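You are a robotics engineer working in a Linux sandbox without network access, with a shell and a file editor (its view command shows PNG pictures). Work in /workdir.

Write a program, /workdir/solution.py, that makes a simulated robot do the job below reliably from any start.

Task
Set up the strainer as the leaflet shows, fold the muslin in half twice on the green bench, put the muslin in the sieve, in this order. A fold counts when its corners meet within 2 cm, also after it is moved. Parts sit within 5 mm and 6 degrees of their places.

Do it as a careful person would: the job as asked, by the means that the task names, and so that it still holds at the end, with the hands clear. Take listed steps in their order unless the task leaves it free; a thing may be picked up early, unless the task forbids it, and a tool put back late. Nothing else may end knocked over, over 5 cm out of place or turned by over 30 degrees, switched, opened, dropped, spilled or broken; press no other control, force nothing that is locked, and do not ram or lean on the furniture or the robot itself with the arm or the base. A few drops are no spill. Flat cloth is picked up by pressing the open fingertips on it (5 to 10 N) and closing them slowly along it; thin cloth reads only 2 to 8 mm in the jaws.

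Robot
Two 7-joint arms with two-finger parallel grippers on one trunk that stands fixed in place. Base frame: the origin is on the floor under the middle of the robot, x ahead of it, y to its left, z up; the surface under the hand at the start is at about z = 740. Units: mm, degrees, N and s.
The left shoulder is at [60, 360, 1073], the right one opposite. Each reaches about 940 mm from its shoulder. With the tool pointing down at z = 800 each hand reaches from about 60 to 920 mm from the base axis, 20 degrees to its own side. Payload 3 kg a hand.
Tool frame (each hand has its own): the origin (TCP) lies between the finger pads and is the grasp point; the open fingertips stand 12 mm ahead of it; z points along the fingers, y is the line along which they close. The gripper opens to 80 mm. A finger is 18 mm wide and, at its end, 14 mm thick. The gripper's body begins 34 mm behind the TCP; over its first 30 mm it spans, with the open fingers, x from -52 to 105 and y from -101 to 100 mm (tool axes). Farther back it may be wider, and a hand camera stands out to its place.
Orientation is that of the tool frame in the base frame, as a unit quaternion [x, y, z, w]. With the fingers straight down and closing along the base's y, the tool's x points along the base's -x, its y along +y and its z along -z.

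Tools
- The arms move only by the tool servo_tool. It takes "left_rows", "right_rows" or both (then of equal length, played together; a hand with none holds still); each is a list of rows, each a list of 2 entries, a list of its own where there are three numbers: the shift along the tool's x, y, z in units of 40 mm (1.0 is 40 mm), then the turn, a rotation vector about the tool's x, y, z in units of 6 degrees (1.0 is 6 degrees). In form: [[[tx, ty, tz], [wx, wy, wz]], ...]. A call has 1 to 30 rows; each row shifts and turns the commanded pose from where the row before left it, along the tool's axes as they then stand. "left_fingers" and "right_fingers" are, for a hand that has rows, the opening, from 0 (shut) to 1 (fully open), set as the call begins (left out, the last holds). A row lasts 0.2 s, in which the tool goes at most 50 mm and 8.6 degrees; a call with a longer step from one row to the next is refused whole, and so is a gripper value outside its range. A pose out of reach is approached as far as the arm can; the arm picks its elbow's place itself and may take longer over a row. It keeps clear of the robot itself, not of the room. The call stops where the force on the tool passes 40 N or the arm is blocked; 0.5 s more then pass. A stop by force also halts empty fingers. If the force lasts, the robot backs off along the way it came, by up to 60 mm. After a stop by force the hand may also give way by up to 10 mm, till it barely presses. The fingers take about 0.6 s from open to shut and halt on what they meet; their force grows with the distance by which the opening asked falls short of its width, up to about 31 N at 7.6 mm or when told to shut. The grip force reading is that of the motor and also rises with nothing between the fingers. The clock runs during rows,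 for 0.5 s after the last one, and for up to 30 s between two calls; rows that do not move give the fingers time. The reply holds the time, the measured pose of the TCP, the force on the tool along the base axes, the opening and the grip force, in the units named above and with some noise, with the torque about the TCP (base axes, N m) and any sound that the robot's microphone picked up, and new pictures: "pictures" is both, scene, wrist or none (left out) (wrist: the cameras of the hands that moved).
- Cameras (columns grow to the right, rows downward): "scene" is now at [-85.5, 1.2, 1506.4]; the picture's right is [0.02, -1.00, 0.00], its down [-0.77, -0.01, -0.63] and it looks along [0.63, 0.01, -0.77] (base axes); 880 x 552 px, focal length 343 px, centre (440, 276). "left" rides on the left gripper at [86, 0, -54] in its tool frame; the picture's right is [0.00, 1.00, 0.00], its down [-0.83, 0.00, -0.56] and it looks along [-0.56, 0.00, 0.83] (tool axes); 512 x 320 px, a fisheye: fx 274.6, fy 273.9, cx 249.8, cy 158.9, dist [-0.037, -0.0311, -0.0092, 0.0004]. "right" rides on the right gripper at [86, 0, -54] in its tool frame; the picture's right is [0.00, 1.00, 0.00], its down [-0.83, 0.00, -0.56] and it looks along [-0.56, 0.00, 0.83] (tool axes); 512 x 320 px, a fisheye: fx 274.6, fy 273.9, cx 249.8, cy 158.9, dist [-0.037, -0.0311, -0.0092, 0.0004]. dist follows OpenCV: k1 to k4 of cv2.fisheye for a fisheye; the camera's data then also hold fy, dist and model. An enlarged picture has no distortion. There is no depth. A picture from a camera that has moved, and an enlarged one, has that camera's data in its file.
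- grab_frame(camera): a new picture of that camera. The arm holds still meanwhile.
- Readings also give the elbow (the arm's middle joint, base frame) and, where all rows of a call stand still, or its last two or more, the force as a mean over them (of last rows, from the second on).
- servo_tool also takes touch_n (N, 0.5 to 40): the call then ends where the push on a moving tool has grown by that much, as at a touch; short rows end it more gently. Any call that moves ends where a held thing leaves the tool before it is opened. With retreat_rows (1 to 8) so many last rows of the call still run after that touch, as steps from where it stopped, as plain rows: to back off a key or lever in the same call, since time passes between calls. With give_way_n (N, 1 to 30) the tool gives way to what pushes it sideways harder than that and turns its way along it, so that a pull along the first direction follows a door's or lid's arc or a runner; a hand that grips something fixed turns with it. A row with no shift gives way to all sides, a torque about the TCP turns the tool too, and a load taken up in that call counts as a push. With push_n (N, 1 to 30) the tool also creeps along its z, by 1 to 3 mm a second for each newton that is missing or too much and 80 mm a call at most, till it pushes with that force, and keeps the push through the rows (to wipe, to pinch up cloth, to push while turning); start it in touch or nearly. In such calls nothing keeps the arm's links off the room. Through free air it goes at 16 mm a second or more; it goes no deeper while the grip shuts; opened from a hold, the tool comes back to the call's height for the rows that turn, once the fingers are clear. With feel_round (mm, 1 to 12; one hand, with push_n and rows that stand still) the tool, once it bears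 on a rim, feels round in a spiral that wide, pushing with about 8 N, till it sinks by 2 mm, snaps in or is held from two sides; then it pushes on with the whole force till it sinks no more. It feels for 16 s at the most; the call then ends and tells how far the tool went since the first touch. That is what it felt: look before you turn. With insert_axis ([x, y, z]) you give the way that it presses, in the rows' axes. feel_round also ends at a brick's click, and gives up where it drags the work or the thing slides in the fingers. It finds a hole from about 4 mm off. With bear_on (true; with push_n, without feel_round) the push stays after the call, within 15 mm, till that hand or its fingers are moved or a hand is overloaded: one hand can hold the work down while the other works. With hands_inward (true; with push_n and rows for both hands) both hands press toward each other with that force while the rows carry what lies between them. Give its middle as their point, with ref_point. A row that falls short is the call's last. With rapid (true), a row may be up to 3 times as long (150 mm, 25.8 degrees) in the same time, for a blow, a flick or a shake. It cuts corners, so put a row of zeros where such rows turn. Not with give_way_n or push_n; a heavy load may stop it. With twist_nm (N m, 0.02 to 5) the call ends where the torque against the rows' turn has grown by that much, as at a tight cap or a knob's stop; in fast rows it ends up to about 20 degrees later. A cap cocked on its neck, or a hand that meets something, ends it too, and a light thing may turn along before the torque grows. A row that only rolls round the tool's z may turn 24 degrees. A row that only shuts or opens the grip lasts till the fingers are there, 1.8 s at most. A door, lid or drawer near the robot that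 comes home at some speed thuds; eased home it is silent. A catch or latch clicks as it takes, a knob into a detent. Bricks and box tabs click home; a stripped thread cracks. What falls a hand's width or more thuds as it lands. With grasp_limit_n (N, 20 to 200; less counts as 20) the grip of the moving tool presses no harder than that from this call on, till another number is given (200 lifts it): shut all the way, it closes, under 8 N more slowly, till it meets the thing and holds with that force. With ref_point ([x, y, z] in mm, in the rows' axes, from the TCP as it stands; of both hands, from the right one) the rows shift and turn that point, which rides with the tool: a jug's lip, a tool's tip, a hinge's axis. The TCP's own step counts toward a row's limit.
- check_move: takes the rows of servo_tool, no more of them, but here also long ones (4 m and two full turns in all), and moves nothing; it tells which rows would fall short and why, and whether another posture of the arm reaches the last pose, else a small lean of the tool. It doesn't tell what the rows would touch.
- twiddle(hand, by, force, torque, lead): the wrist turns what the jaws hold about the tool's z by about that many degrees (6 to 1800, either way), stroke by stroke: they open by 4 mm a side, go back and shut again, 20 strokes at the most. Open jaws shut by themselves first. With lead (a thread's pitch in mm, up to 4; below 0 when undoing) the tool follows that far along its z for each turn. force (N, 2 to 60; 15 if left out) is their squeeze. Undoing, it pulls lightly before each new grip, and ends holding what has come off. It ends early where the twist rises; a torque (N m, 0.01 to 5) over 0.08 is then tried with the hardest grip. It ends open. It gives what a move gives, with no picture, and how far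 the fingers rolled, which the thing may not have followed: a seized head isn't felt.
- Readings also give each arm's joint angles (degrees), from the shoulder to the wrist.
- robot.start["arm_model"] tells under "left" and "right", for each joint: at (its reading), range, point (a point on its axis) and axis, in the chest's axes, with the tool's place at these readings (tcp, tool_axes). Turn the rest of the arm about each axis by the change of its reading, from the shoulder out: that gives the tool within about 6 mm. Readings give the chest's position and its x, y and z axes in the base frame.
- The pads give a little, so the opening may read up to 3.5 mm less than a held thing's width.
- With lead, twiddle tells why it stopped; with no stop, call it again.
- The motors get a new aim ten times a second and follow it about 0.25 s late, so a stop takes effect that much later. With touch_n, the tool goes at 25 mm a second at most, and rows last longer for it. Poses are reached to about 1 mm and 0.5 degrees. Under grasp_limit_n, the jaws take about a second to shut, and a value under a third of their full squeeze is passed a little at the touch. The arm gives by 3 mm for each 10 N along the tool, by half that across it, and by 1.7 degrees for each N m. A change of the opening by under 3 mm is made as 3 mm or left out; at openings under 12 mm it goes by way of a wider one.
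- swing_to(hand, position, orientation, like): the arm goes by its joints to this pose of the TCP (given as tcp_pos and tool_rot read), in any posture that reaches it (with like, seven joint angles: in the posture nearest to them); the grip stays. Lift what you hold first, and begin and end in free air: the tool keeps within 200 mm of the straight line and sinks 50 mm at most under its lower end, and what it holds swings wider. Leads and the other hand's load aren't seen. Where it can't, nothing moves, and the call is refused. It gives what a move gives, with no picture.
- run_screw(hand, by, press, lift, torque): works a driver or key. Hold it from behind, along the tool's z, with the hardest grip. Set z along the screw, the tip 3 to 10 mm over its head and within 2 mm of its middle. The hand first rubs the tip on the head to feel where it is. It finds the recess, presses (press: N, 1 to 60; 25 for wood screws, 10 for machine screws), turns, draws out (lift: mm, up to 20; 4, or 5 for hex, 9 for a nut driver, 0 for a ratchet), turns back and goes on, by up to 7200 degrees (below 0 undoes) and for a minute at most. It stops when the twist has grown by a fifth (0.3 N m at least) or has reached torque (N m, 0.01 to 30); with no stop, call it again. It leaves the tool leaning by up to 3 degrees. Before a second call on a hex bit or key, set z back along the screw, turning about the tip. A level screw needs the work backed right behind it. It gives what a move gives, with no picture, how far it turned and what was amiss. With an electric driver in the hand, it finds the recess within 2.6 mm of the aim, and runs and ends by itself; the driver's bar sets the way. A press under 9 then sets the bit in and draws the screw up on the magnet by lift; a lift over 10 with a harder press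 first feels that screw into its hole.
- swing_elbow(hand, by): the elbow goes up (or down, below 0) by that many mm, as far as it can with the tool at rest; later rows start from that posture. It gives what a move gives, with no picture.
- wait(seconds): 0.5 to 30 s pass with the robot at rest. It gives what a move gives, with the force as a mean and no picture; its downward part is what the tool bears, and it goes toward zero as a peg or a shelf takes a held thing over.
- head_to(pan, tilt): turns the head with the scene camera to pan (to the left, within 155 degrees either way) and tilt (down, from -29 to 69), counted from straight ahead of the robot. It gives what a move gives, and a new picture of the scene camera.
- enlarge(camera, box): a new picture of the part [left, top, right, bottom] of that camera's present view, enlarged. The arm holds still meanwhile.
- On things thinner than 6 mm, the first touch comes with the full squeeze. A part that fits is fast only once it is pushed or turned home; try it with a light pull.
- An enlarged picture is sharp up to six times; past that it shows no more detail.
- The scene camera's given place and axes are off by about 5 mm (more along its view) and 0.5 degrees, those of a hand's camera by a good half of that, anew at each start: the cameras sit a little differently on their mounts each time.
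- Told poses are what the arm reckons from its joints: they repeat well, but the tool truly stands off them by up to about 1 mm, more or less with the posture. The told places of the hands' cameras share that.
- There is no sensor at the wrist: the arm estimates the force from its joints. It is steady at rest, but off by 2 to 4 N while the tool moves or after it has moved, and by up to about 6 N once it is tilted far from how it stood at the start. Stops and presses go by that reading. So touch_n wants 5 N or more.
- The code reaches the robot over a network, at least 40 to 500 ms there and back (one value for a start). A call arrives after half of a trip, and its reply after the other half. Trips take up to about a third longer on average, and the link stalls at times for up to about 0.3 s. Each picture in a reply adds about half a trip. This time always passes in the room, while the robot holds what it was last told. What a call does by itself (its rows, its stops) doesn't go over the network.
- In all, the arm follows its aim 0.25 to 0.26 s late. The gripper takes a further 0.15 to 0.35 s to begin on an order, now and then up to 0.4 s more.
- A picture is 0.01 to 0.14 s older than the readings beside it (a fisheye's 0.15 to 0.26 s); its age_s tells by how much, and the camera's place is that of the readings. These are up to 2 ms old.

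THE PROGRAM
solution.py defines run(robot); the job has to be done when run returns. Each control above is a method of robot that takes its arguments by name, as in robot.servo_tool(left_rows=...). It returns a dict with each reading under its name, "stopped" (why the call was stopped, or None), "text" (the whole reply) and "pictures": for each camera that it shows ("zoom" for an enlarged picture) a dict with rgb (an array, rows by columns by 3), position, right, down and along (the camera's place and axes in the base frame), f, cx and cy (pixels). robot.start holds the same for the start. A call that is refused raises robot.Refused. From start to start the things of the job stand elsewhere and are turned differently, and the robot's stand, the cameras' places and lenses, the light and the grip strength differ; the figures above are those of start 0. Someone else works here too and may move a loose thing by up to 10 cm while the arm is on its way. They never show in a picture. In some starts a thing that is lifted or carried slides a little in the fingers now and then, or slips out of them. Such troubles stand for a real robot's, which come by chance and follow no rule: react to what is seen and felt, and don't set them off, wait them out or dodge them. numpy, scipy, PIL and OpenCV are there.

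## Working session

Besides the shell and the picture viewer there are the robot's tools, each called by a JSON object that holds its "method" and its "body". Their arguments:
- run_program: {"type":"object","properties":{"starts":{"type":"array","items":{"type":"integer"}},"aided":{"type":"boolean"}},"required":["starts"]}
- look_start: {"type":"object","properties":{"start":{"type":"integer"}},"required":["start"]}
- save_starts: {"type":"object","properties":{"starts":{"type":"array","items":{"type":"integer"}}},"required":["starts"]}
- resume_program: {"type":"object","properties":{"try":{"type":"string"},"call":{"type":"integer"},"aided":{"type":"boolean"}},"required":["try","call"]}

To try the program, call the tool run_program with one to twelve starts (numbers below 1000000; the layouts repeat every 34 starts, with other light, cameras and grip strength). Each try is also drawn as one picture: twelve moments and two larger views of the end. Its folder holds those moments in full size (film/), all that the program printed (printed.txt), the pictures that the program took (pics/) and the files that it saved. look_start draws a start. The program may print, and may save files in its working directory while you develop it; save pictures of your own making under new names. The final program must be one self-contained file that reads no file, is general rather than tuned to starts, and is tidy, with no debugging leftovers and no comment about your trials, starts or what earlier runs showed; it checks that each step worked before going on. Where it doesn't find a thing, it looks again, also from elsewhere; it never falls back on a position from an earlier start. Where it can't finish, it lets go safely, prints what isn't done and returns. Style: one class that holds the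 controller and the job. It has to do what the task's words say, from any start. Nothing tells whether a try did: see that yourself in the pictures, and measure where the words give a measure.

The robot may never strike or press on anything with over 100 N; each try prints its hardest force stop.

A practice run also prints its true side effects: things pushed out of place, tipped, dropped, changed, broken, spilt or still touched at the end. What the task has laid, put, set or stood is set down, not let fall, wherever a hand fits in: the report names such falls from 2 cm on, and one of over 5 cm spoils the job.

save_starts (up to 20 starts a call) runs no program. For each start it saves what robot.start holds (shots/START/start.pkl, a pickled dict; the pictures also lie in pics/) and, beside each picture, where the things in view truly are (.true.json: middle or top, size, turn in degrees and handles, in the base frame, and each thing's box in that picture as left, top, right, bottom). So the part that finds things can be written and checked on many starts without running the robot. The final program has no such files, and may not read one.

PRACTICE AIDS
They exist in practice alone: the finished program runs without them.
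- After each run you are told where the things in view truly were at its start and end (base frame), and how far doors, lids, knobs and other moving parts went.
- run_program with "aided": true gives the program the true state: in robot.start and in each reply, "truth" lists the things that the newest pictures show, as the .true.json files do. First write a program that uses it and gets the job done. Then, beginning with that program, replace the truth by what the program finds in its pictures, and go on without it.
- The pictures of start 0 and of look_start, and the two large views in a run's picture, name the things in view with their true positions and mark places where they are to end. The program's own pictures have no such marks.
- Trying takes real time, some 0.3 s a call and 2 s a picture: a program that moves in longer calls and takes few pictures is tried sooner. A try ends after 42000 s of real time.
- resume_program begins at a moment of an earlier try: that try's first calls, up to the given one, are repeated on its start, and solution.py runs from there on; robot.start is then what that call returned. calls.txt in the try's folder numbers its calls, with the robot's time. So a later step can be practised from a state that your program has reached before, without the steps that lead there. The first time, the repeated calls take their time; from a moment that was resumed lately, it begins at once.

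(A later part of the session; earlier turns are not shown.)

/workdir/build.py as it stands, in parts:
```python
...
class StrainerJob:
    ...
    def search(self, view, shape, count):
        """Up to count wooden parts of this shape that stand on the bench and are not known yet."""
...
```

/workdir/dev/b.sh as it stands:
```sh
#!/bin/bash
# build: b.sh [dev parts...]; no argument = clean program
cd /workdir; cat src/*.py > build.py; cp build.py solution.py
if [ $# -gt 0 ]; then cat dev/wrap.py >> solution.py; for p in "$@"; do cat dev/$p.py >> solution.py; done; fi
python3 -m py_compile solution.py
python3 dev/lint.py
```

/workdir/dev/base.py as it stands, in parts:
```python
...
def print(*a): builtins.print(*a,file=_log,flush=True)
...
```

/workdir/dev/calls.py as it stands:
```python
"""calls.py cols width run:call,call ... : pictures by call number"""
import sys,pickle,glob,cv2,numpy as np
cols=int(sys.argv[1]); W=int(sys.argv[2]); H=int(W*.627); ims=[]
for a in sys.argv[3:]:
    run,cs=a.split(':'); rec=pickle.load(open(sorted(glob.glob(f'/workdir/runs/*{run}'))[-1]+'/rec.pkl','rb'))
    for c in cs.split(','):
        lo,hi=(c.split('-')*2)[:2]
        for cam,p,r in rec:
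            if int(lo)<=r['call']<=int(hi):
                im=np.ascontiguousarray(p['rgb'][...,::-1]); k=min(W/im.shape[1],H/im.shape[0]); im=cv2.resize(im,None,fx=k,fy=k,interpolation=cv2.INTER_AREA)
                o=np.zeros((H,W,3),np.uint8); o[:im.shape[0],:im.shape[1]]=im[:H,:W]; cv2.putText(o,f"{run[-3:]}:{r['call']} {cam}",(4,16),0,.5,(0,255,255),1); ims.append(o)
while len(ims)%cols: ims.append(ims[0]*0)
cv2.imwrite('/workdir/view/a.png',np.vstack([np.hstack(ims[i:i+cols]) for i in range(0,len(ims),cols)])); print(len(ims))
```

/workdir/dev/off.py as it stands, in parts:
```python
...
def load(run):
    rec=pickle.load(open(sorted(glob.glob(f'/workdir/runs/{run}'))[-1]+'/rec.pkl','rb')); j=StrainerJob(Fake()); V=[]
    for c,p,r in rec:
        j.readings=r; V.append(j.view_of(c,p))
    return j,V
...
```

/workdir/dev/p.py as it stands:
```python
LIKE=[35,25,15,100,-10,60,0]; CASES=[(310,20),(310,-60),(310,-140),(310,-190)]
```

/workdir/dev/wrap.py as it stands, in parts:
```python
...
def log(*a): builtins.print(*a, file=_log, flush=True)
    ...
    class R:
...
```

```bash
cd /workdir && cat > dev/rd.py <<'E'
import pickle,sys,numpy as np
from scipy.spatial.transform import Rotation as R
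run,h,a,b=sys.argv[1],sys.argv[2],int(sys.argv[3]),int(sys.argv[4])
for c,p,r in pickle.load(open(f'/workdir/runs/{run}/rec.pkl','rb')):
    if a<=r['call']<=b: print(c,r['call'],r[h+'_tcp_pos'],R.from_quat(r[h+'_tool_rot']).as_matrix()[:,[0,2]].T.round(2).tolist(),r[h+'_ft_force'],r[h+'_opening'],r[h+'_joint angles'])
print(*[l.strip().replace('servo_tool','') for l in open(f'/workdir/runs/{run}/calls.txt').readlines()[a-1:b]],sep=' | ')
E
python3 dev/rd.py 122_start4112 right 20 40; python3 dev/rd.py 122_start4106 right 20 36; python3 dev/rd.py 122_start4105 right 20 36;  python3 dev/calls.py 3 420 122_start4112:25,30,35 122_start4106:25,30 122_start4105:26,31,34
```

```text
right 22 [436.8, -81.8, 759.7] [[0.0, -1.0, 0.0], [-0.0, -0.0, -1.0]] [1.5, 1.3, -0.5] 18.0 [13.9, 27.7, 17.4, 139.3, -30.3, 16.3, -31.3]
right 26 [565.1, -431.9, 857.9] [[-0.91, -0.42, -0.0], [-0.0, 0.0, -1.0]] [0.6, 0.4, -1.9] 18.0 [-17.3, 15.0, 8.7, 135.4, -4.0, 30.1, -30.5]
right 30 [564.5, -429.8, 824.9] [[-0.91, -0.42, -0.0], [0.0, 0.0, -1.0]] [-1.0, 2.0, 0.5] 18.0 [-16.4, 19.6, 7.8, 135.3, -5.6, 25.4, -29.1]
right 35 [564.6, -430.5, 811.7] [[-0.9, -0.43, -0.0], [0.0, 0.0, -1.0]] [0.6, 0.3, -2.9] 18.3 [-16.1, 21.6, 7.3, 135.0, -6.2, 23.6, -28.8]
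20 38.0 s  | 21 39.9 s  | 22 40.1 s grab_frame | 23 41.6 s  | 24 42.8 s  | 25 47.0 s  | 26 47.2 s grab_frame | 27 48.5 s  | 28 51.1 s  | 29 52.0 s  | 30 52.2 s grab_frame | 31 58.1 s  | 32 60.1 s  | 33 62.2 s  | 34 63.9 s  | 35 64.2 s grab_frame | 36 68.3 s  | 37 70.2 s  | 38 72.1 s  | 39 74.4 s  | 40 76.2 s 
right 22 [475.0, -239.7, 758.8] [[-0.06, -1.0, 0.0], [-0.0, -0.0, -1.0]] [0.0, 1.3, 0.1] 17.8 [-5.2, 24.7, 15.1, 145.8, -31.5, 12.1, -46.7]
right 25 [809.9, -508.6, 859.1] [[0.07, -1.0, 0.0], [0.0, -0.0, -1.0]] [0.2, -0.7, -2.6] 17.8 [-23.6, 55.8, 19.4, 66.5, -18.5, 60.4, -97.0]
right 30 [809.6, -507.4, 824.1] [[0.08, -1.0, -0.0], [0.01, 0.0, -1.0]] [-0.8, -1.3, 0.1] 17.8 [-23.4, 58.8, 18.9, 66.4, -18.8, 57.3, -97.4]
20 39.9 s  | 21 41.9 s  | 22 42.1 s grab_frame | 23 43.5 s  | 24 47.9 s  | 25 48.2 s grab_frame | 26 49.6 s  | 27 50.6 s  | 28 53.0 s  | 29 54.0 s  | 30 54.3 s grab_frame | 31 56.1 s  | 32 60.5 s  | 33 62.3 s  | 34 64.3 s  | 35 66.7 s  | 36 68.5 s 
right 22 [305.2, -64.8, 759.3] [[-0.16, -0.99, -0.0], [0.0, 0.0, -1.0]] [0.2, 1.0, 2.1] 18.0 [30.6, 21.0, 11.4, 153.8, -37.5, 6.7, -2.2]
right 26 [462.4, -408.2, 857.9] [[-0.97, 0.24, 0.0], [-0.0, -0.0, -1.0]] [-0.2, -0.2, -1.2] 17.4 [-12.8, 1.7, 5.8, 155.3, -0.8, 23.1, 7.9]
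right 31 [480.6, -419.0, 818.6] [[-0.97, 0.21, -0.1], [0.09, -0.02, -1.0]] [0.0, 0.0, 2.4] 17.4 [-12.1, 11.0, 3.0, 154.5, -6.4, 9.1, 9.5]
right 34 [475.9, -418.6, 957.7] [[-0.97, 0.22, -0.11], [0.1, -0.02, -0.99]] [-1.1, 0.9, -0.2] 31.6 [-15.3, -14.0, 7.8, 154.7, 2.5, 33.2, 2.8]
right 36 [450.4, -535.4, 997.8] [[-0.97, 0.22, -0.11], [0.1, -0.02, -0.99]] [0.0, 1.2, -0.3] 31.6 [-21.3, -17.5, -3.3, 151.0, 0.4, 40.5, -12.3]
20 38.3 s  | 21 40.4 s  | 22 40.8 s grab_frame | 23 42.9 s  | 24 44.0 s  | 25 48.4 s  | 26 48.7 s grab_frame | 27 50.6 s  | 28 51.7 s  | 29 52.7 s  | 30 56.2 s  | 31 56.4 s grab_frame | 32 58.6 s  | 33 60.9 s  | 34 61.2 s grab_frame | 35 63.7 s  | 36 64.0 s grab_frame
9
```

View /workdir/view/a.png

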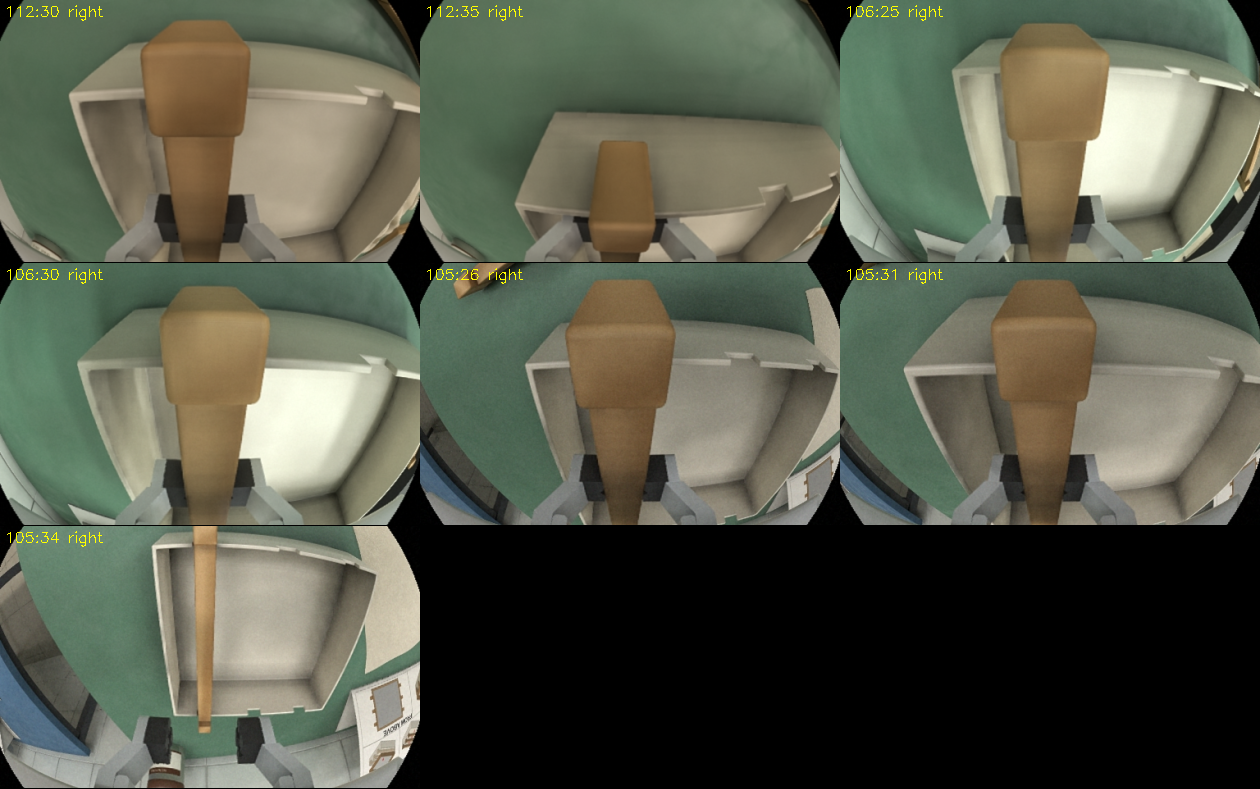

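```bash
cd /workdir && grep -B2 STOP runs/114_start3018/log.txt | cut -c1-150; cat > dev/nop.py <<'E'
def run(robot):
    print(robot.start['text'][:1500])
    robot.grab_frame(camera='right')
E
dev/b.sh nop
```

```text
[36 62s] survey [ 730 -451  740]0.97 [683 187 740]0.99 [498 218 759]0.95 [ 805 -445  814]0.95 [ 502 -529  759]0.93
[37 62s] take r bearer 502 -529 759 g -62 0 
[46 76s] STOP stopped in row 27 (right hand): the held thing left the tool; the commanded pose is now the measured one
--
[121 221s] survey [ 734 -451  740]0.97 [683 187 740]0.99 [498 218 759]0.96 [ 809 -445  814]0.95 [ 733 -452  820]0.95
[122 221s] take r bearer 733 -452 820 g 40 -12 [ 561. -281.]
[125 227s] STOP stopped in row 5 (right hand): the force on the tool passed its limit at 40 N (the readings are from after the stop); th
```

{"method": "resume_program", "body": {"try": "122_start4112", "call": 31}}

```text
start 4112: the program ran to its end; ended at 59 s after 1 calls; force stops 0; side effects: strain bar is still touched; picture: runs/123_start4112/film.png
truly, at the start (base frame, mm): straining tub middle [589.0, -337.0, 777.0], turned 25.0 degrees; wooden bearer middle [483.0, 405.0, 759.0], turned 86.0 degrees; wooden bearer middle [437.0, -20.0, 759.0], turned -90.0 degrees; wooden bearer middle [395.0, -244.0, 759.0], turned -87.0 degrees; sieve middle [744.0, 307.0, 758.0], turned 4.0 degrees; muslin middle [617.0, 3.0, 750.0], its own corners [[467.0, 98.0, 741.0], [524.0, -137.0, 741.0], [734.0, -94.0, 741.0], [709.0, 152.0, 741.0]], 57% lying open; green bench top [720.0, 0.0, 740.0], turned -90.0 degrees; sieve top [744.0, 307.0, 744.0], turned 4.0 degrees; leaflet middle [903.0, -98.0, 873.0], turned -98.0 degrees
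truly, at the end (base frame, mm): straining tub middle [589.0, -336.0, 777.0], turned 25.0 degrees; wooden bearer middle [483.0, 405.0, 759.0], turned 86.0 degrees; wooden bearer middle [621.0, -404.0, 814.0], turned -154.0 degrees; wooden bearer middle [395.0, -244.0, 759.0], turned -87.0 degrees; sieve middle [744.0, 307.0, 758.0], turned 4.0 degrees; muslin middle [617.0, 3.0, 750.0], its own corners [[467.0, 98.0, 741.0], [524.0, -137.0, 741.0], [734.0, -94.0, 741.0], [709.0, 152.0, 741.0]], 57% lying open; green bench top [720.0, 0.0, 740.0], turned -90.0 degrees; sieve top [744.0, 307.0, 744.0], turned 4.0 degrees
time_s: 58.1
left_tcp_pos: [300.6, 640.0, 1121.1]
left_tool_rot: [0.173, 0.985, 0.001, 0.0]
left_ft_force: [0.1, -1.8, -0.5]
left_ft_torque: [0.1, 0.05, 0.08]
left_opening: 80.0
left_grip_force: 0.0
left_joint angles: [-56.2, -34.2, 5.9, 143.9, 3.5, 70.1, -72.4]
left_elbow: [6.0, 263.9, 1381.1]
right_tcp_pos: [564.8, -431.3, 814.7]
right_tool_rot: [-0.222, 0.975, 0.0, 0.005]
right_ft_force: [-2.8, -1.3, 2.2]
right_ft_torque: [0.11, -0.54, 0.19]
right_opening: 18.0
right_grip_force: 44.8
right_joint angles: [-16.3, 21.1, 7.4, 135.3, -6.2, 23.4, -29.3]
right_elbow: [245.1, -403.0, 1338.2]
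right joints allow a turn about the tool's z of: [190.0, -220.0]
chest position: [-0.2, 0.1, 1073.1]
chest axes: [[1.0, 0.0, 0.0001], [0.0, 1.0, 0.0], [-0.0001, 0.0, 1.0]]
head pan, tilt: [-1.5, 48.8]
```

{"method": "resume_program", "body": {"try": "122_start4112", "call": 33}}

```text
start 4112: the program ran to its end; ended at 63 s after 1 calls; force stops 0; side effects: none; picture: runs/124_start4112/film.png
truly, at the start (base frame, mm): straining tub middle [589.0, -337.0, 777.0], turned 25.0 degrees; wooden bearer middle [483.0, 405.0, 759.0], turned 86.0 degrees; wooden bearer middle [437.0, -20.0, 759.0], turned -90.0 degrees; wooden bearer middle [395.0, -244.0, 759.0], turned -87.0 degrees; sieve middle [744.0, 307.0, 758.0], turned 4.0 degrees; muslin middle [617.0, 3.0, 750.0], its own corners [[467.0, 98.0, 741.0], [524.0, -137.0, 741.0], [734.0, -94.0, 741.0], [709.0, 152.0, 741.0]], 57% lying open; green bench top [720.0, 0.0, 740.0], turned -90.0 degrees; sieve top [744.0, 307.0, 744.0], turned 4.0 degrees; leaflet middle [903.0, -98.0, 873.0], turned -98.0 degrees
truly, at the end (base frame, mm): straining tub middle [634.0, -322.0, 777.0], turned 22.0 degrees; wooden bearer middle [483.0, 405.0, 759.0], turned 86.0 degrees; wooden bearer middle [662.0, -392.0, 814.0], turned -158.0 degrees; wooden bearer middle [395.0, -244.0, 759.0], turned -87.0 degrees; sieve middle [744.0, 307.0, 758.0], turned 4.0 degrees; muslin middle [617.0, 3.0, 750.0], its own corners [[467.0, 98.0, 741.0], [524.0, -137.0, 741.0], [734.0, -94.0, 741.0], [709.0, 152.0, 741.0]], 57% lying open; green bench top [720.0, 0.0, 740.0], turned -90.0 degrees; sieve top [744.0, 307.0, 744.0], turned 4.0 degrees
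time_s: 62.2
left_tcp_pos: [300.8, 639.9, 1121.1]
left_tool_rot: [0.173, 0.985, 0.001, -0.001]
left_ft_force: [0.5, -1.0, -1.0]
left_ft_torque: [0.13, -0.04, 0.09]
left_opening: 80.0
left_grip_force: 0.0
left_joint angles: [-56.2, -34.2, 5.9, 143.9, 3.5, 70.1, -72.4]
left_elbow: [6.0, 263.9, 1381.1]
right_tcp_pos: [564.9, -430.0, 811.7]
right_tool_rot: [-0.221, 0.975, 0.001, 0.002]
right_ft_force: [1.0, 0.2, -3.5]
right_ft_torque: [0.02, -0.02, 0.06]
right_opening: 22.0
right_grip_force: 0.0
right_joint angles: [-16.1, 21.5, 7.4, 135.0, -6.3, 23.6, -29.0]
right_elbow: [247.1, -403.0, 1337.2]
right joints allow a turn about the tool's z of: [190.0, -220.0]
chest position: [0.0, 0.1, 1073.1]
chest axes: [[1.0, 0.0, 0.0], [0.0, 1.0, 0.0], [0.0, 0.0, 1.0]]
head pan, tilt: [-1.5, 48.8]
```

{"method": "resume_program", "body": {"try": "122_start4112", "call": 32}}

```text
start 4112: the program ran to its end; ended at 61 s after 1 calls; force stops 0; side effects: none; picture: runs/125_start4112/film.png
truly, at the start (base frame, mm): straining tub middle [589.0, -337.0, 777.0], turned 25.0 degrees; wooden bearer middle [483.0, 405.0, 759.0], turned 86.0 degrees; wooden bearer middle [437.0, -20.0, 759.0], turned -90.0 degrees; wooden bearer middle [395.0, -244.0, 759.0], turned -87.0 degrees; sieve middle [744.0, 307.0, 758.0], turned 4.0 degrees; muslin middle [617.0, 3.0, 750.0], its own corners [[467.0, 98.0, 741.0], [524.0, -137.0, 741.0], [734.0, -94.0, 741.0], [709.0, 152.0, 741.0]], 57% lying open; green bench top [720.0, 0.0, 740.0], turned -90.0 degrees; sieve top [744.0, 307.0, 744.0], turned 4.0 degrees; leaflet middle [903.0, -98.0, 873.0], turned -98.0 degrees
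truly, at the end (base frame, mm): straining tub middle [589.0, -336.0, 777.0], turned 25.0 degrees; wooden bearer middle [483.0, 405.0, 759.0], turned 86.0 degrees; wooden bearer middle [620.0, -404.0, 814.0], turned -154.0 degrees; wooden bearer middle [395.0, -244.0, 759.0], turned -87.0 degrees; sieve middle [744.0, 307.0, 758.0], turned 4.0 degrees; muslin middle [617.0, 3.0, 750.0], its own corners [[467.0, 98.0, 741.0], [524.0, -137.0, 741.0], [734.0, -94.0, 741.0], [709.0, 152.0, 741.0]], 57% lying open; green bench top [720.0, 0.0, 740.0], turned -90.0 degrees; sieve top [744.0, 307.0, 744.0], turned 4.0 degrees
time_s: 60.1
left_tcp_pos: [300.8, 639.9, 1121.1]
left_tool_rot: [0.173, 0.985, 0.001, -0.001]
left_ft_force: [0.1, -1.7, -0.6]
left_mean force: [0.18, -1.74, -0.56]
left_ft_torque: [0.08, 0.02, 0.05]
left_opening: 80.0
left_grip_force: 0.0
left_joint angles: [-56.2, -34.2, 5.9, 143.9, 3.5, 70.1, -72.4]
left_elbow: [6.1, 263.9, 1381.1]
right_tcp_pos: [564.6, -431.1, 814.5]
right_tool_rot: [-0.221, 0.975, 0.0, 0.004]
right_ft_force: [-2.0, 0.0, -2.0]
right_mean force: [-1.96, -0.03, -1.68]
right_ft_torque: [-0.02, -0.34, 0.2]
right_opening: 22.0
right_grip_force: 0.1
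right_joint angles: [-16.4, 21.1, 7.5, 135.3, -6.1, 23.4, -29.3]
right_elbow: [245.0, -402.9, 1338.9]
right joints allow a turn about the tool's z of: [190.0, -220.0]
chest position: [-0.1, 0.1, 1073.1]
chest axes: [[1.0, 0.0, 0.0], [0.0, 1.0, 0.0], [0.0, 0.0, 1.0]]
head pan, tilt: [-1.5, 48.8]
```

{"method": "resume_program", "body": {"try": "122_start4106", "call": 31}}

```text
start 4106: the program ran to its end; ended at 57 s after 1 calls; force stops 1, the hardest at 40 N; side effects: strain bar is still touched; picture: runs/126_start4106/film.png
truly, at the start (base frame, mm): straining tub middle [731.0, -450.0, 777.0], turned 94.0 degrees; wooden bearer middle [499.0, 218.0, 759.0], turned -85.0 degrees; wooden bearer middle [479.0, -177.0, 759.0], turned -94.0 degrees; wooden bearer middle [503.0, -528.0, 759.0], turned -66.0 degrees; sieve middle [684.0, 188.0, 758.0], turned -95.0 degrees; muslin middle [667.0, -97.0, 750.0], its own corners [[517.0, -2.0, 741.0], [574.0, -236.0, 741.0], [784.0, -193.0, 741.0], [759.0, 52.0, 741.0]], 57% lying open; green bench top [770.0, -100.0, 740.0], turned -90.0 degrees; sieve top [684.0, 188.0, 744.0], turned -95.0 degrees
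truly, at the end (base frame, mm): straining tub middle [713.0, -455.0, 777.0], turned 95.0 degrees; wooden bearer middle [499.0, 218.0, 759.0], turned -85.0 degrees; wooden bearer middle [804.0, -447.0, 827.0], turned -86.0 degrees; wooden bearer middle [503.0, -528.0, 759.0], turned -66.0 degrees; sieve middle [684.0, 188.0, 758.0], turned -95.0 degrees; muslin middle [667.0, -97.0, 750.0], its own corners [[517.0, -2.0, 741.0], [574.0, -236.0, 741.0], [784.0, -193.0, 741.0], [759.0, 52.0, 741.0]], 57% lying open; green bench top [770.0, -100.0, 740.0], turned -90.0 degrees; sieve top [684.0, 188.0, 744.0], turned -95.0 degrees; clove canister middle [1055.0, -710.0, 803.0], turned -81.0 degrees
time_s: 56.1
left_tcp_pos: [298.4, 638.8, 1118.7]
left_tool_rot: [0.173, 0.985, 0.0, -0.001]
left_ft_force: [0.4, -0.1, 0.2]
left_ft_torque: [-0.12, 0.11, -0.23]
left_opening: 80.1
left_grip_force: 0.0
left_joint angles: [-42.4, -34.5, -6.0, 144.4, -3.7, 70.0, -66.0]
left_elbow: [-27.9, 290.9, 1380.0]
right_tcp_pos: [808.6, -505.9, 824.0]
right_tool_rot: [0.734, -0.679, 0.0, -0.004]
right_ft_force: [-0.9, -0.3, -2.2]
right_ft_torque: [-0.1, -0.13, 0.15]
right_opening: 17.8
right_grip_force: 25.3
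right_joint angles: [-23.4, 58.5, 19.0, 67.0, -18.8, 57.0, -97.3]
right_elbow: [355.1, -459.0, 1171.2]
right joints allow a turn about the tool's z of: [240.0, -120.0]
chest position: [-0.0, -0.2, 1073.0]
chest axes: [[1.0, 0.0, 0.0], [0.0, 1.0, 0.0], [0.0, 0.0, 1.0]]
head pan, tilt: [-1.9, 46.4]
stops so far: 1, the hardest at 40 N
stopped in row 5 (right hand): the force on the tool passed its limit at 40 N (the readings are from after the stop); the commanded pose is now the measured one
```

```bash
cd /workdir && sed -n 150,245p src/10_head.py; python3 - <<'E'
import glob,re,numpy as np
# tub shifts between successive surveys, with what happened between
for f in sorted(glob.glob('/workdir/runs/1[012]*/log.txt')):
    prev=None; ev=[]
    for l in open(f):
        m=re.search(r'survey \[\s*(\d+)\s+(-?\d+)',l)
        if m:
            p=np.array([int(m[1]),int(m[2])])
            if prev is not None and np.linalg.norm(p-prev)>4: print(f.split('/')[3],l[:10],p-prev,ev)
            prev=p; ev=[]
        else: ev.append(' '.join(l.split()[2:5])[:24])
E
```

```text
        u, v = (axis + 1) % 3, (axis + 2) % 3
        count = int(np.ptp(box[:, axis]) / 7) + 3
        for share in (np.arange(count) + 0.5) / count:
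            point = box[0] + share * (box[1] - box[0])
            point[u], point[v] = box[i, u], box[j, v]
            edges.append((point, np.eye(3)[u] * (2 * i - 1), np.eye(3)[v] * (2 * j - 1)))
    edges = np.array(edges)
    for a, b in ((1, 1), (1, -1), (-1, 1)):
        probe = (edges[:, 0] + 0.2 * (a * edges[:, 1] + b * edges[:, 2]))[:, None]
        edges = edges[~((probe >= boxes[:, 0]) & (probe <= boxes[:, 1])).all(2).any(1)]
    if colour == WOOD:
        edges[:, 0] -= BEVEL * (edges[:, 1] + edges[:, 2])
    low, high = boxes[:, 0].min(0), boxes[:, 1].max(0)
    return {"name": name, "colour": colour, "boxes": np.vstack([boxes, corners_of(lining)]),
            "tones": tones, "edges": edges, "rest": BENCH - low[2], "period": 90,
            "underside": lattice((low[0], high[0]), (low[1], high[1]), (low[2], low[2]))}


def cheapest(plans, limit=np.inf):
    return sorted((plan for plan in plans if plan["cost"] < limit), key=lambda plan: plan["cost"])


def grips_at(spots, rolls):
    """Ways to grip a part, the best first: the tool in the part's frame as it comes and as it holds.

    Jaws that come rolled, to keep clear of something, turn the part square to them as they shut.
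    Only grips marked exact are good for fitting the part.
    """
    grips = []
    for (spot, cost, exact), (roll, rise) in product(spots, rolls):
        back = frame([0, 0, -rise])
        grips.append({"come": tool_pose(spot, 0, (0, roll, 0)) @ back, "hold": tool_pose(spot) @ back,
                      "cost": cost + abs(roll) / 8 + rise / 8, "exact": exact, "roll": roll})
    return cheapest(grips)


def tub_shape(half=120.0, wall=4.0, notch=20.0):
    cuts = [-half] + [y + s * notch / 2 for y in NOTCHES for s in (-1, 1)] + [half]
    boxes = [(-half, half, -half, half, 0, wall)]
    for s in (-1, 1):
        across = (s * (half - wall), s * half)
        boxes += [(-half, half, *across, 0, RIM), (*across, -half, half, 0, NOTCH_FLOOR)]
        boxes += [(*across, a, b, NOTCH_FLOOR, RIM) for a, b in zip(cuts[::2], cuts[1::2])]
    return solid("tub", CREAM, boxes)


def bearer_shape(wide, high, half=139.5):
    bar = (-BAR / 2, BAR / 2)
    blocks = [(s * (half - BAR), s * half, -wide / 2, wide / 2, -high / 2, high / 2) for s in (-1, 1)]
    standing = high > wide
    spots = [((-x, 0, 0), abs(x - 62) / 40, standing and x in (62, 75))
             for x in (62, 75, 30, 0, 100, -40, -80)]
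    if standing:
        spots += [((x, 0, 14), 4, False) for x in (-130, 130)]
        rolls = [(0, 0), (0, 4), (12, 4), (-12, 4), (18, 4), (-18, 4), (24, 6), (-24, 6)]
    else:
        rolls = [(0, 6), (12, 10), (-12, 10), (20, 12), (-20, 12)]
    return dict(solid("bearer", WOOD, [(BAR - half, half - BAR, *bar, *bar)] + blocks),
                period=180, width=BAR, play=4.8 if standing else 0, grips=grips_at(spots, rolls))


def sieve_shape(half=118.0, wall=9.0, height=36.0):
    boxes = []
    for s in (-1, 1):
        across = (s * (half - wall), s * half)
        boxes += [(-half, half, *across, 0, height), (*across, -half, half, 0, height)]
    mesh = (wall - half, half - wall, wall - half, half - wall, 0, MESH)
    spots = [((x, s * (half - wall / 2), 21), abs(x) / 15, x == 0) for x in (0, 50, -50) for s in (1, -1)]
    return dict(solid("sieve", WOOD, boxes, [mesh]), width=wall, play=2.4, grips=grips_at(spots, [(0, 0)]))


def hand_shape(opening):
    """What the fingers hide from their own camera."""
    boxes = []
    for s in (-1, 1):
        boxes += [(-12, 12, s * (opening / 2 - 1), s * (opening / 2 + 22), -40, TIP + 3),
                  (-18, 18, s * (opening / 2 + 5), s * (opening / 2 + 60), -60, -5)]
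    return {"boxes": corners_of(boxes), "tones": np.full(len(boxes), OTHER)}


# The origin lies in the middle of the foot; that of a bearer in the middle of its bar.
TUB, SIEVE = tub_shape(), sieve_shape()
BEARER, TOPPLED = bearer_shape(BAR, BLOCK), bearer_shape(BLOCK, BAR)

# How far a pose may be off (shift, turn): resting flat, free, in the jaws, on a camera's mount.
FLAT = np.array([30, 30, 0.05, 0.01, 0.01, 10.0])
FREE = np.array([30, 30, 15, 6, 6, 10.0])
HELD = np.array([20, 0.7, 8, 1.5, 6, 0.4])
MOUNT = {"scene": np.array([5, 5, 9, 0.5, 0.5, 0.5]),
         "left": np.array([3, 3, 5, 0.3, 0.3, 0.3]),
         "right": np.array([3, 3, 5, 0.3, 0.3, 0.3])}


def part(shape, pose, freedom=FLAT):
    return {"shape": shape, "pose": pose, "freedom": freedom, "match": 0.0}

119_start4083 [93 148s]  [ 4 -4] ['take l bearer', 'rub 2.0 [', 'rub 2.6 [-1.8', 'held [0. 0.2']
119_start4089 [119 196s] [ 60 -96] ['take r bearer', 'held [-0.8 -0.3', 'held [-0.6 -0.2', 'rub 2.0 [-23.9', 'held [-0.5 0.', 'rub 2.6 [-27.9', 'held [-0.7 -0.1', 'rub 3.4 [-24.3', 'held [-0.6 -0.1', 'rub 4.5 [-24.6', 'NOT seated [-25.6']
120_start1035 [54 122s]  [ 3 -5] ['take r bearer', 'rub 2.0 [-0.4', 'rub 2.6 [0.7', 'rub 3.4 [0.9', 'rub 4.5 [1.7', 'NOT seated [']
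120_start1035 [181 402s] [ 3 -6] ['take r bearer', 'rub 2.0 [-0.8', 'rub 2.6 [0.6', 'rub 3.4 [', 'rub 4.5 [', 'NOT seated [1.']
120_start1035 [222 498s] [ 3 -3] ['take r bearer', 'rub 2.0 [-0.6', 'rub 2.6 [0.3', 'rub 3.4 [-0.', 'rub 4.5 [', 'NOT seated [1.3']
120_start1035 [262 586s] [ 3 -4] ['take r bearer', 'rub 2.0 [-0.4', 'rub 2.6 [', 'rub 3.4 [', 'rub 4.5 [1.2', 'NOT seated [']
120_start1035 [304 680s] [-17  -2] ['take r bearer', 'rub 2.0 [-0.8', 'rub 2.6 [0.9', 'rub 3.4 [', 'rub 4.5 [0.9', 'NOT seated [']
120_start1035 [346 775s] [-20  -5] ['take r bearer', 'rub 2.0 [', 'rub 2.6 [-0.1', 'rub 3.4 [', 'rub 4.5 [', 'NOT seated [1.']
120_start1035 [387 863s] [ 3 -5] ['take r bearer', 'rub 2.0 [-0.8', 'rub 2.6 [', 'rub 3.4 [-0.2', 'rub 4.5 [1.3', 'NOT seated [1.1']
120_start1035 [428 956s] [ 3 -4] ['take r bearer', 'rub 2.0 [0.1', 'rub 2.6 [', 'rub 3.4 [', 'rub 4.5 [', 'NOT seated [0.5']
120_start1035 [468 1044s [ 3 -4] ['take r bearer', 'rub 2.0 [-0.5', 'rub 2.6 [-0.4', 'rub 3.4 [-0.3', 'rub 4.5 [1.1', 'NOT seated [1.2']
120_start1035 [509 1139s [ 2 -5] ['take r bearer', 'rub 2.0 [-0.7', 'rub 2.6 [', 'rub 3.4 [0.4', 'rub 4.5 [1.5', 'NOT seated [1.1']
120_start1035 [549 1226s [ 3 -4] ['take r bearer', 'rub 2.0 [-0.7', 'rub 2.6 [-0.1', 'rub 3.4 [', 'rub 4.5 [', 'NOT seated [0.9']
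120_start1035 [590 1321s [ 3 -5] ['take r bearer', 'rub 2.0 [-0.4', 'rub 2.6 [', 'rub 3.4 [', 'rub 4.5 [1.4', 'NOT seated [1.2']
120_start1035 [630 1407s [ 3 -4] ['take r bearer', 'rub 2.0 [', 'rub 2.6 [-0.8', 'rub 3.4 [-0.4', 'rub 4.5 [0.4', 'NOT seated [0.8']
120_start1035 [673 1505s [ 2 -4] ['take r bearer', 'rub 2.0 [-1.', 'rub 2.6 [0.1', 'rub 3.4 [', 'rub 4.5 [1.8', 'NOT seated [1.4']
120_start1035 [712 1597s [ 2 -4] ['take r bearer', 'rub 2.0 [-0.2', 'rub 2.6 [-0.', 'rub 3.4 [', 'rub 4.5 [1.2', 'NOT seated [1.4']
120_start1035 [754 1687s [ 3 -4] ['take r bearer', 'rub 2.0 [-0.3', 'rub 2.6 [-0.6', 'rub 3.4 [-0.1', 'rub 4.5 [0.7', 'NOT seated [0.8']
120_start1035 [795 1782s [ 2 -4] ['take r bearer', 'rub 2.0 [-0.1', 'rub 2.6 [-0.1', 'rub 3.4 [', 'rub 4.5 [0.8', 'NOT seated [']
120_start1035 [833 1865s [ 3 -5] ['take r bearer', 'rub 2.0 [-0.6', 'rub 2.6 [', 'rub 3.4 [0.2', 'rub 4.5 [0.9', 'NOT seated [']
120_start1035 [954 2133s [ 2 -5] ['take r bearer', 'rub 2.0 [-0.6', 'rub 2.6 [-0.', 'rub 3.4 [', 'rub 4.5 [1.3', 'NOT seated [']
120_start1035 [1044 2332 [ 2 -6] ['take r bearer', 'rub 2.0 [', 'rub 2.6 [-0.4', 'rub 3.4 [', 'rub 4.5 [1.7', 'NOT seated [']
121_start4100 [147 311s] [-4 -3] ['take r bearer', 'rub 2.0 [', 'rub 2.6 [-0.4', 'held [-0.1 0.1', 'rub 3.4 [', 'held [ 1.', 'rub 4.5 [']
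121_start4101 [75 124s]  [ 0 28] ['take r bearer', 'held [-3.2 0.9', 'held [-3.4 0.', 'rub 2.0 [-2.7', 'held [-3.5 0.2']
122_start4105 [39 66s] s [14 -9] ['take r bearer', 'held [ 0.7', 'held [ 0.7']
122_start4106 [38 72s] s [-18  -5] ['take r bearer', 'rub 2.0 [-0.5', 'STOP stopped in', 'PRINT Setback: stopped']
122_start4110 [86 149s]  [-5 -2] ['take r bearer', 'rub 2.0 [-1.', 'rub 2.6 [-0.1', 'rub 3.4 [', 'held [ 1.4', 'rub 4.5 [']
122_start4112 [48 96s] s [43 17] ['take r bearer', 'rub 2.0 [-0.1', 'PRINT Setback: the', 'hunt [435. -20.', 'found [744.2 306.1']
```

```bash
cd /workdir && python3 - <<'E'
import glob,re,collections
C=collections.Counter()
for f in sorted(glob.glob('/workdir/runs/11[49]*/log.txt')+glob.glob('/workdir/runs/12[012]*/log.txt')):
    if '120_start1035' in f: continue
    ev=[]
    for l in open(f):
        if 'survey' in l:
            if ev and 'bearer' in ev[0] and 'take' in ev[0] and not ev[0].rstrip().endswith(']'):
                n=sum(' rub ' in e for e in ev); C[n]+=1
                if n>1 or any('NOT' in e for e in ev): print(f.split('/')[3],ev[0].split('] ')[1].strip()); print(*['     '+re.sub(r' +',' ',e.strip()) for e in ev[1:]],sep='\n')
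            ev=[]
        else: ev.append(l)
print(C)
E
```

```text
119_start4083 take l bearer 439 432 759 g -75 0
     [76 115s] rub 2.0 [ 0. -0.3 14.1] [-4.1 -1.7 -0.2]
     [80 124s] rub 2.6 [-1.8 -0.2 3.5] [-3.4 -1.7 0.3]
     [84 133s] held [0. 0.2 0.7] [ 1.1 4.5 -0.3]
119_start4089 take r bearer 452 373 759 g -62 12
     [90 144s] held [-0.8 -0.3 0.1] [-0.7 6.6 -0.2]
     [95 148s] held [-0.6 -0.2 0.7] [-0.7 6.3 -0.2]
     [95 148s] rub 2.0 [-23.9 7.4 12.3] [ 0.4 -0.7 -4.4]
     [99 157s] held [-0.5 0. 8. ] [-0.7 20.6 -0.7]
     [99 157s] rub 2.6 [-27.9 6.3 -11.8] [ 0.7 14.7 -4. ]
     [103 167s] held [-0.7 -0.1 7.5] [-1. 20.7 -0.2]
     [103 167s] rub 3.4 [-24.3 3.5 -12.3] [ 0.9 14.4 -4.8]
     [107 176s] held [-0.6 -0.1 7.7] [-1. 21. 0.1]
     [107 176s] rub 4.5 [-24.6 2. -12.6] [ 1.1 14.5 -4.5]
     [118 196s] NOT seated [-25.6 2. -15.1] [-4.7 15.5 -2.7] m0.95
120_start1032 take r bearer 438 371 759 g -62 0
     [103 179s] rub 2.0 [ 0. -1.9 9.9] [ 0.1 0. -1.1]
     [107 189s] rub 2.6 [0.2 0.1 4.4] [-0.1 -2.3 0.3]
     [111 198s] rub 3.4 [0.1 0.2 4.5] [-0.2 -2.2 0.6]
     [115 208s] held [-0.1 -0.2 -3.9] [ 0.1 -0.2 0. ]
120_start4088 take r bearer 338 210 759 g -62 0
     [59 106s] rub 2.0 [0.8 1.4 5.5] [-0.5 -1.9 0.6]
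     [63 115s] rub 2.6 [-0.9 0.8 4.4] [-0.6 -2.2 0.7]
     [67 125s] rub 3.4 [-0. 1.1 4.6] [-1. -2.3 0.6]
     [71 135s] rub 4.5 [ 0.3 -1.1 4.4] [-1.5 -2.2 -0.2]
     [81 154s] NOT seated [ 0. -3.3 6.5] [-1.9 -2.2 -1.5] m0.95
120_start4088 take r bearer 542 -658 759 g -62 0
     [263 473s] held [-0.3 0.4 -2.8] [ 0.1 -3.4 -0.2]
     [263 473s] rub 2.0 [-1.5 -0.4 6.1] [-0.2 -2.1 0.2]
     [267 483s] held [-0.1 0.1 -2.7] [ 0.2 -4. -0.3]
     [267 483s] rub 2.6 [-0.1 0.2 5.6] [-0.3 -2.4 0.1]
     [271 493s] held [ 0.4 0.2 -2.6] [ 0.3 -4.1 -0.2]
     [271 493s] rub 3.4 [-0.2 0.3 5.2] [-0.5 -2.3 0.1]
     [275 502s] held [ 0.7 0.2 -2.7] [ 0.4 -3.4 -0.2]
     [275 502s] rub 4.5 [0.4 0.7 4.6] [-0.6 -1.8 0.2]
120_start4088 take r bearer 512 -656 759 g -62 0
     [319 570s] rub 2.0 [-0. -0.1 15.2] [-0.2 -0.8 0.1]
     [323 581s] rub 2.6 [-0.5 -0.4 3.1] [ 0.1 -1.5 -0.1]
     [327 590s] rub 3.4 [-0.3 -1. 3.1] [-0.1 -1. -0. ]
     [331 600s] rub 4.5 [ 0. -0.5 3. ] [-0.2 -1.1 -0.3]
121_start4098 take r bearer 390 -55 759 g -62 0
     [60 96s] rub 2.0 [-1.5 3. 10. ] [-0.1 -0.5 2.6]
     [65 107s] rub 2.6 [-1.3 0.6 5.4] [ 0.2 1.7 -1.7]
121_start4100 take r bearer 518 -458 759 g -75 0
     [119 242s] rub 2.0 [ 0.2 -0.3 6.6] [ 0.5 1.2 -0.1]
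     [124 255s] rub 2.6 [-0.4 -0.6 -4.2] [1. 1.6 0. ]
     [129 269s] held [-0.1 0.1 -6. ] [-0.2 0.9 0.1]
     [129 269s] rub 3.4 [ 0.6 -1.1 -3.3] [0.5 1. 0.1]
     [134 283s] held [ 1. -0.1 -9.2] [-0.5 1.5 0. ]
     [134 283s] rub 4.5 [ 0.6 -0.4 -4. ] [0.8 1.3 0. ]
122_start4110 take r bearer 534 -426 759 g -75 0
     [58 90s] rub 2.0 [-1. -0.5 7.1] [ 0.2 0.9 -0.3]
     [63 101s] rub 2.6 [-0.1 -0.9 -3.2] [ 0.1 1.2 -0.1]
     [68 112s] rub 3.4 [ 0.1 -0.2 -3.2] [0.2 1.1 0.1]
     [73 124s] held [ 1.4 0.3 -3.8] [-0.2 1.5 0.1]
     [73 124s] rub 4.5 [ 0.5 -1.2 -4.3] [-0. 1.5 0.3]
Counter({0: 101, 1: 77, 4: 6, 2: 2, 3: 1})
```

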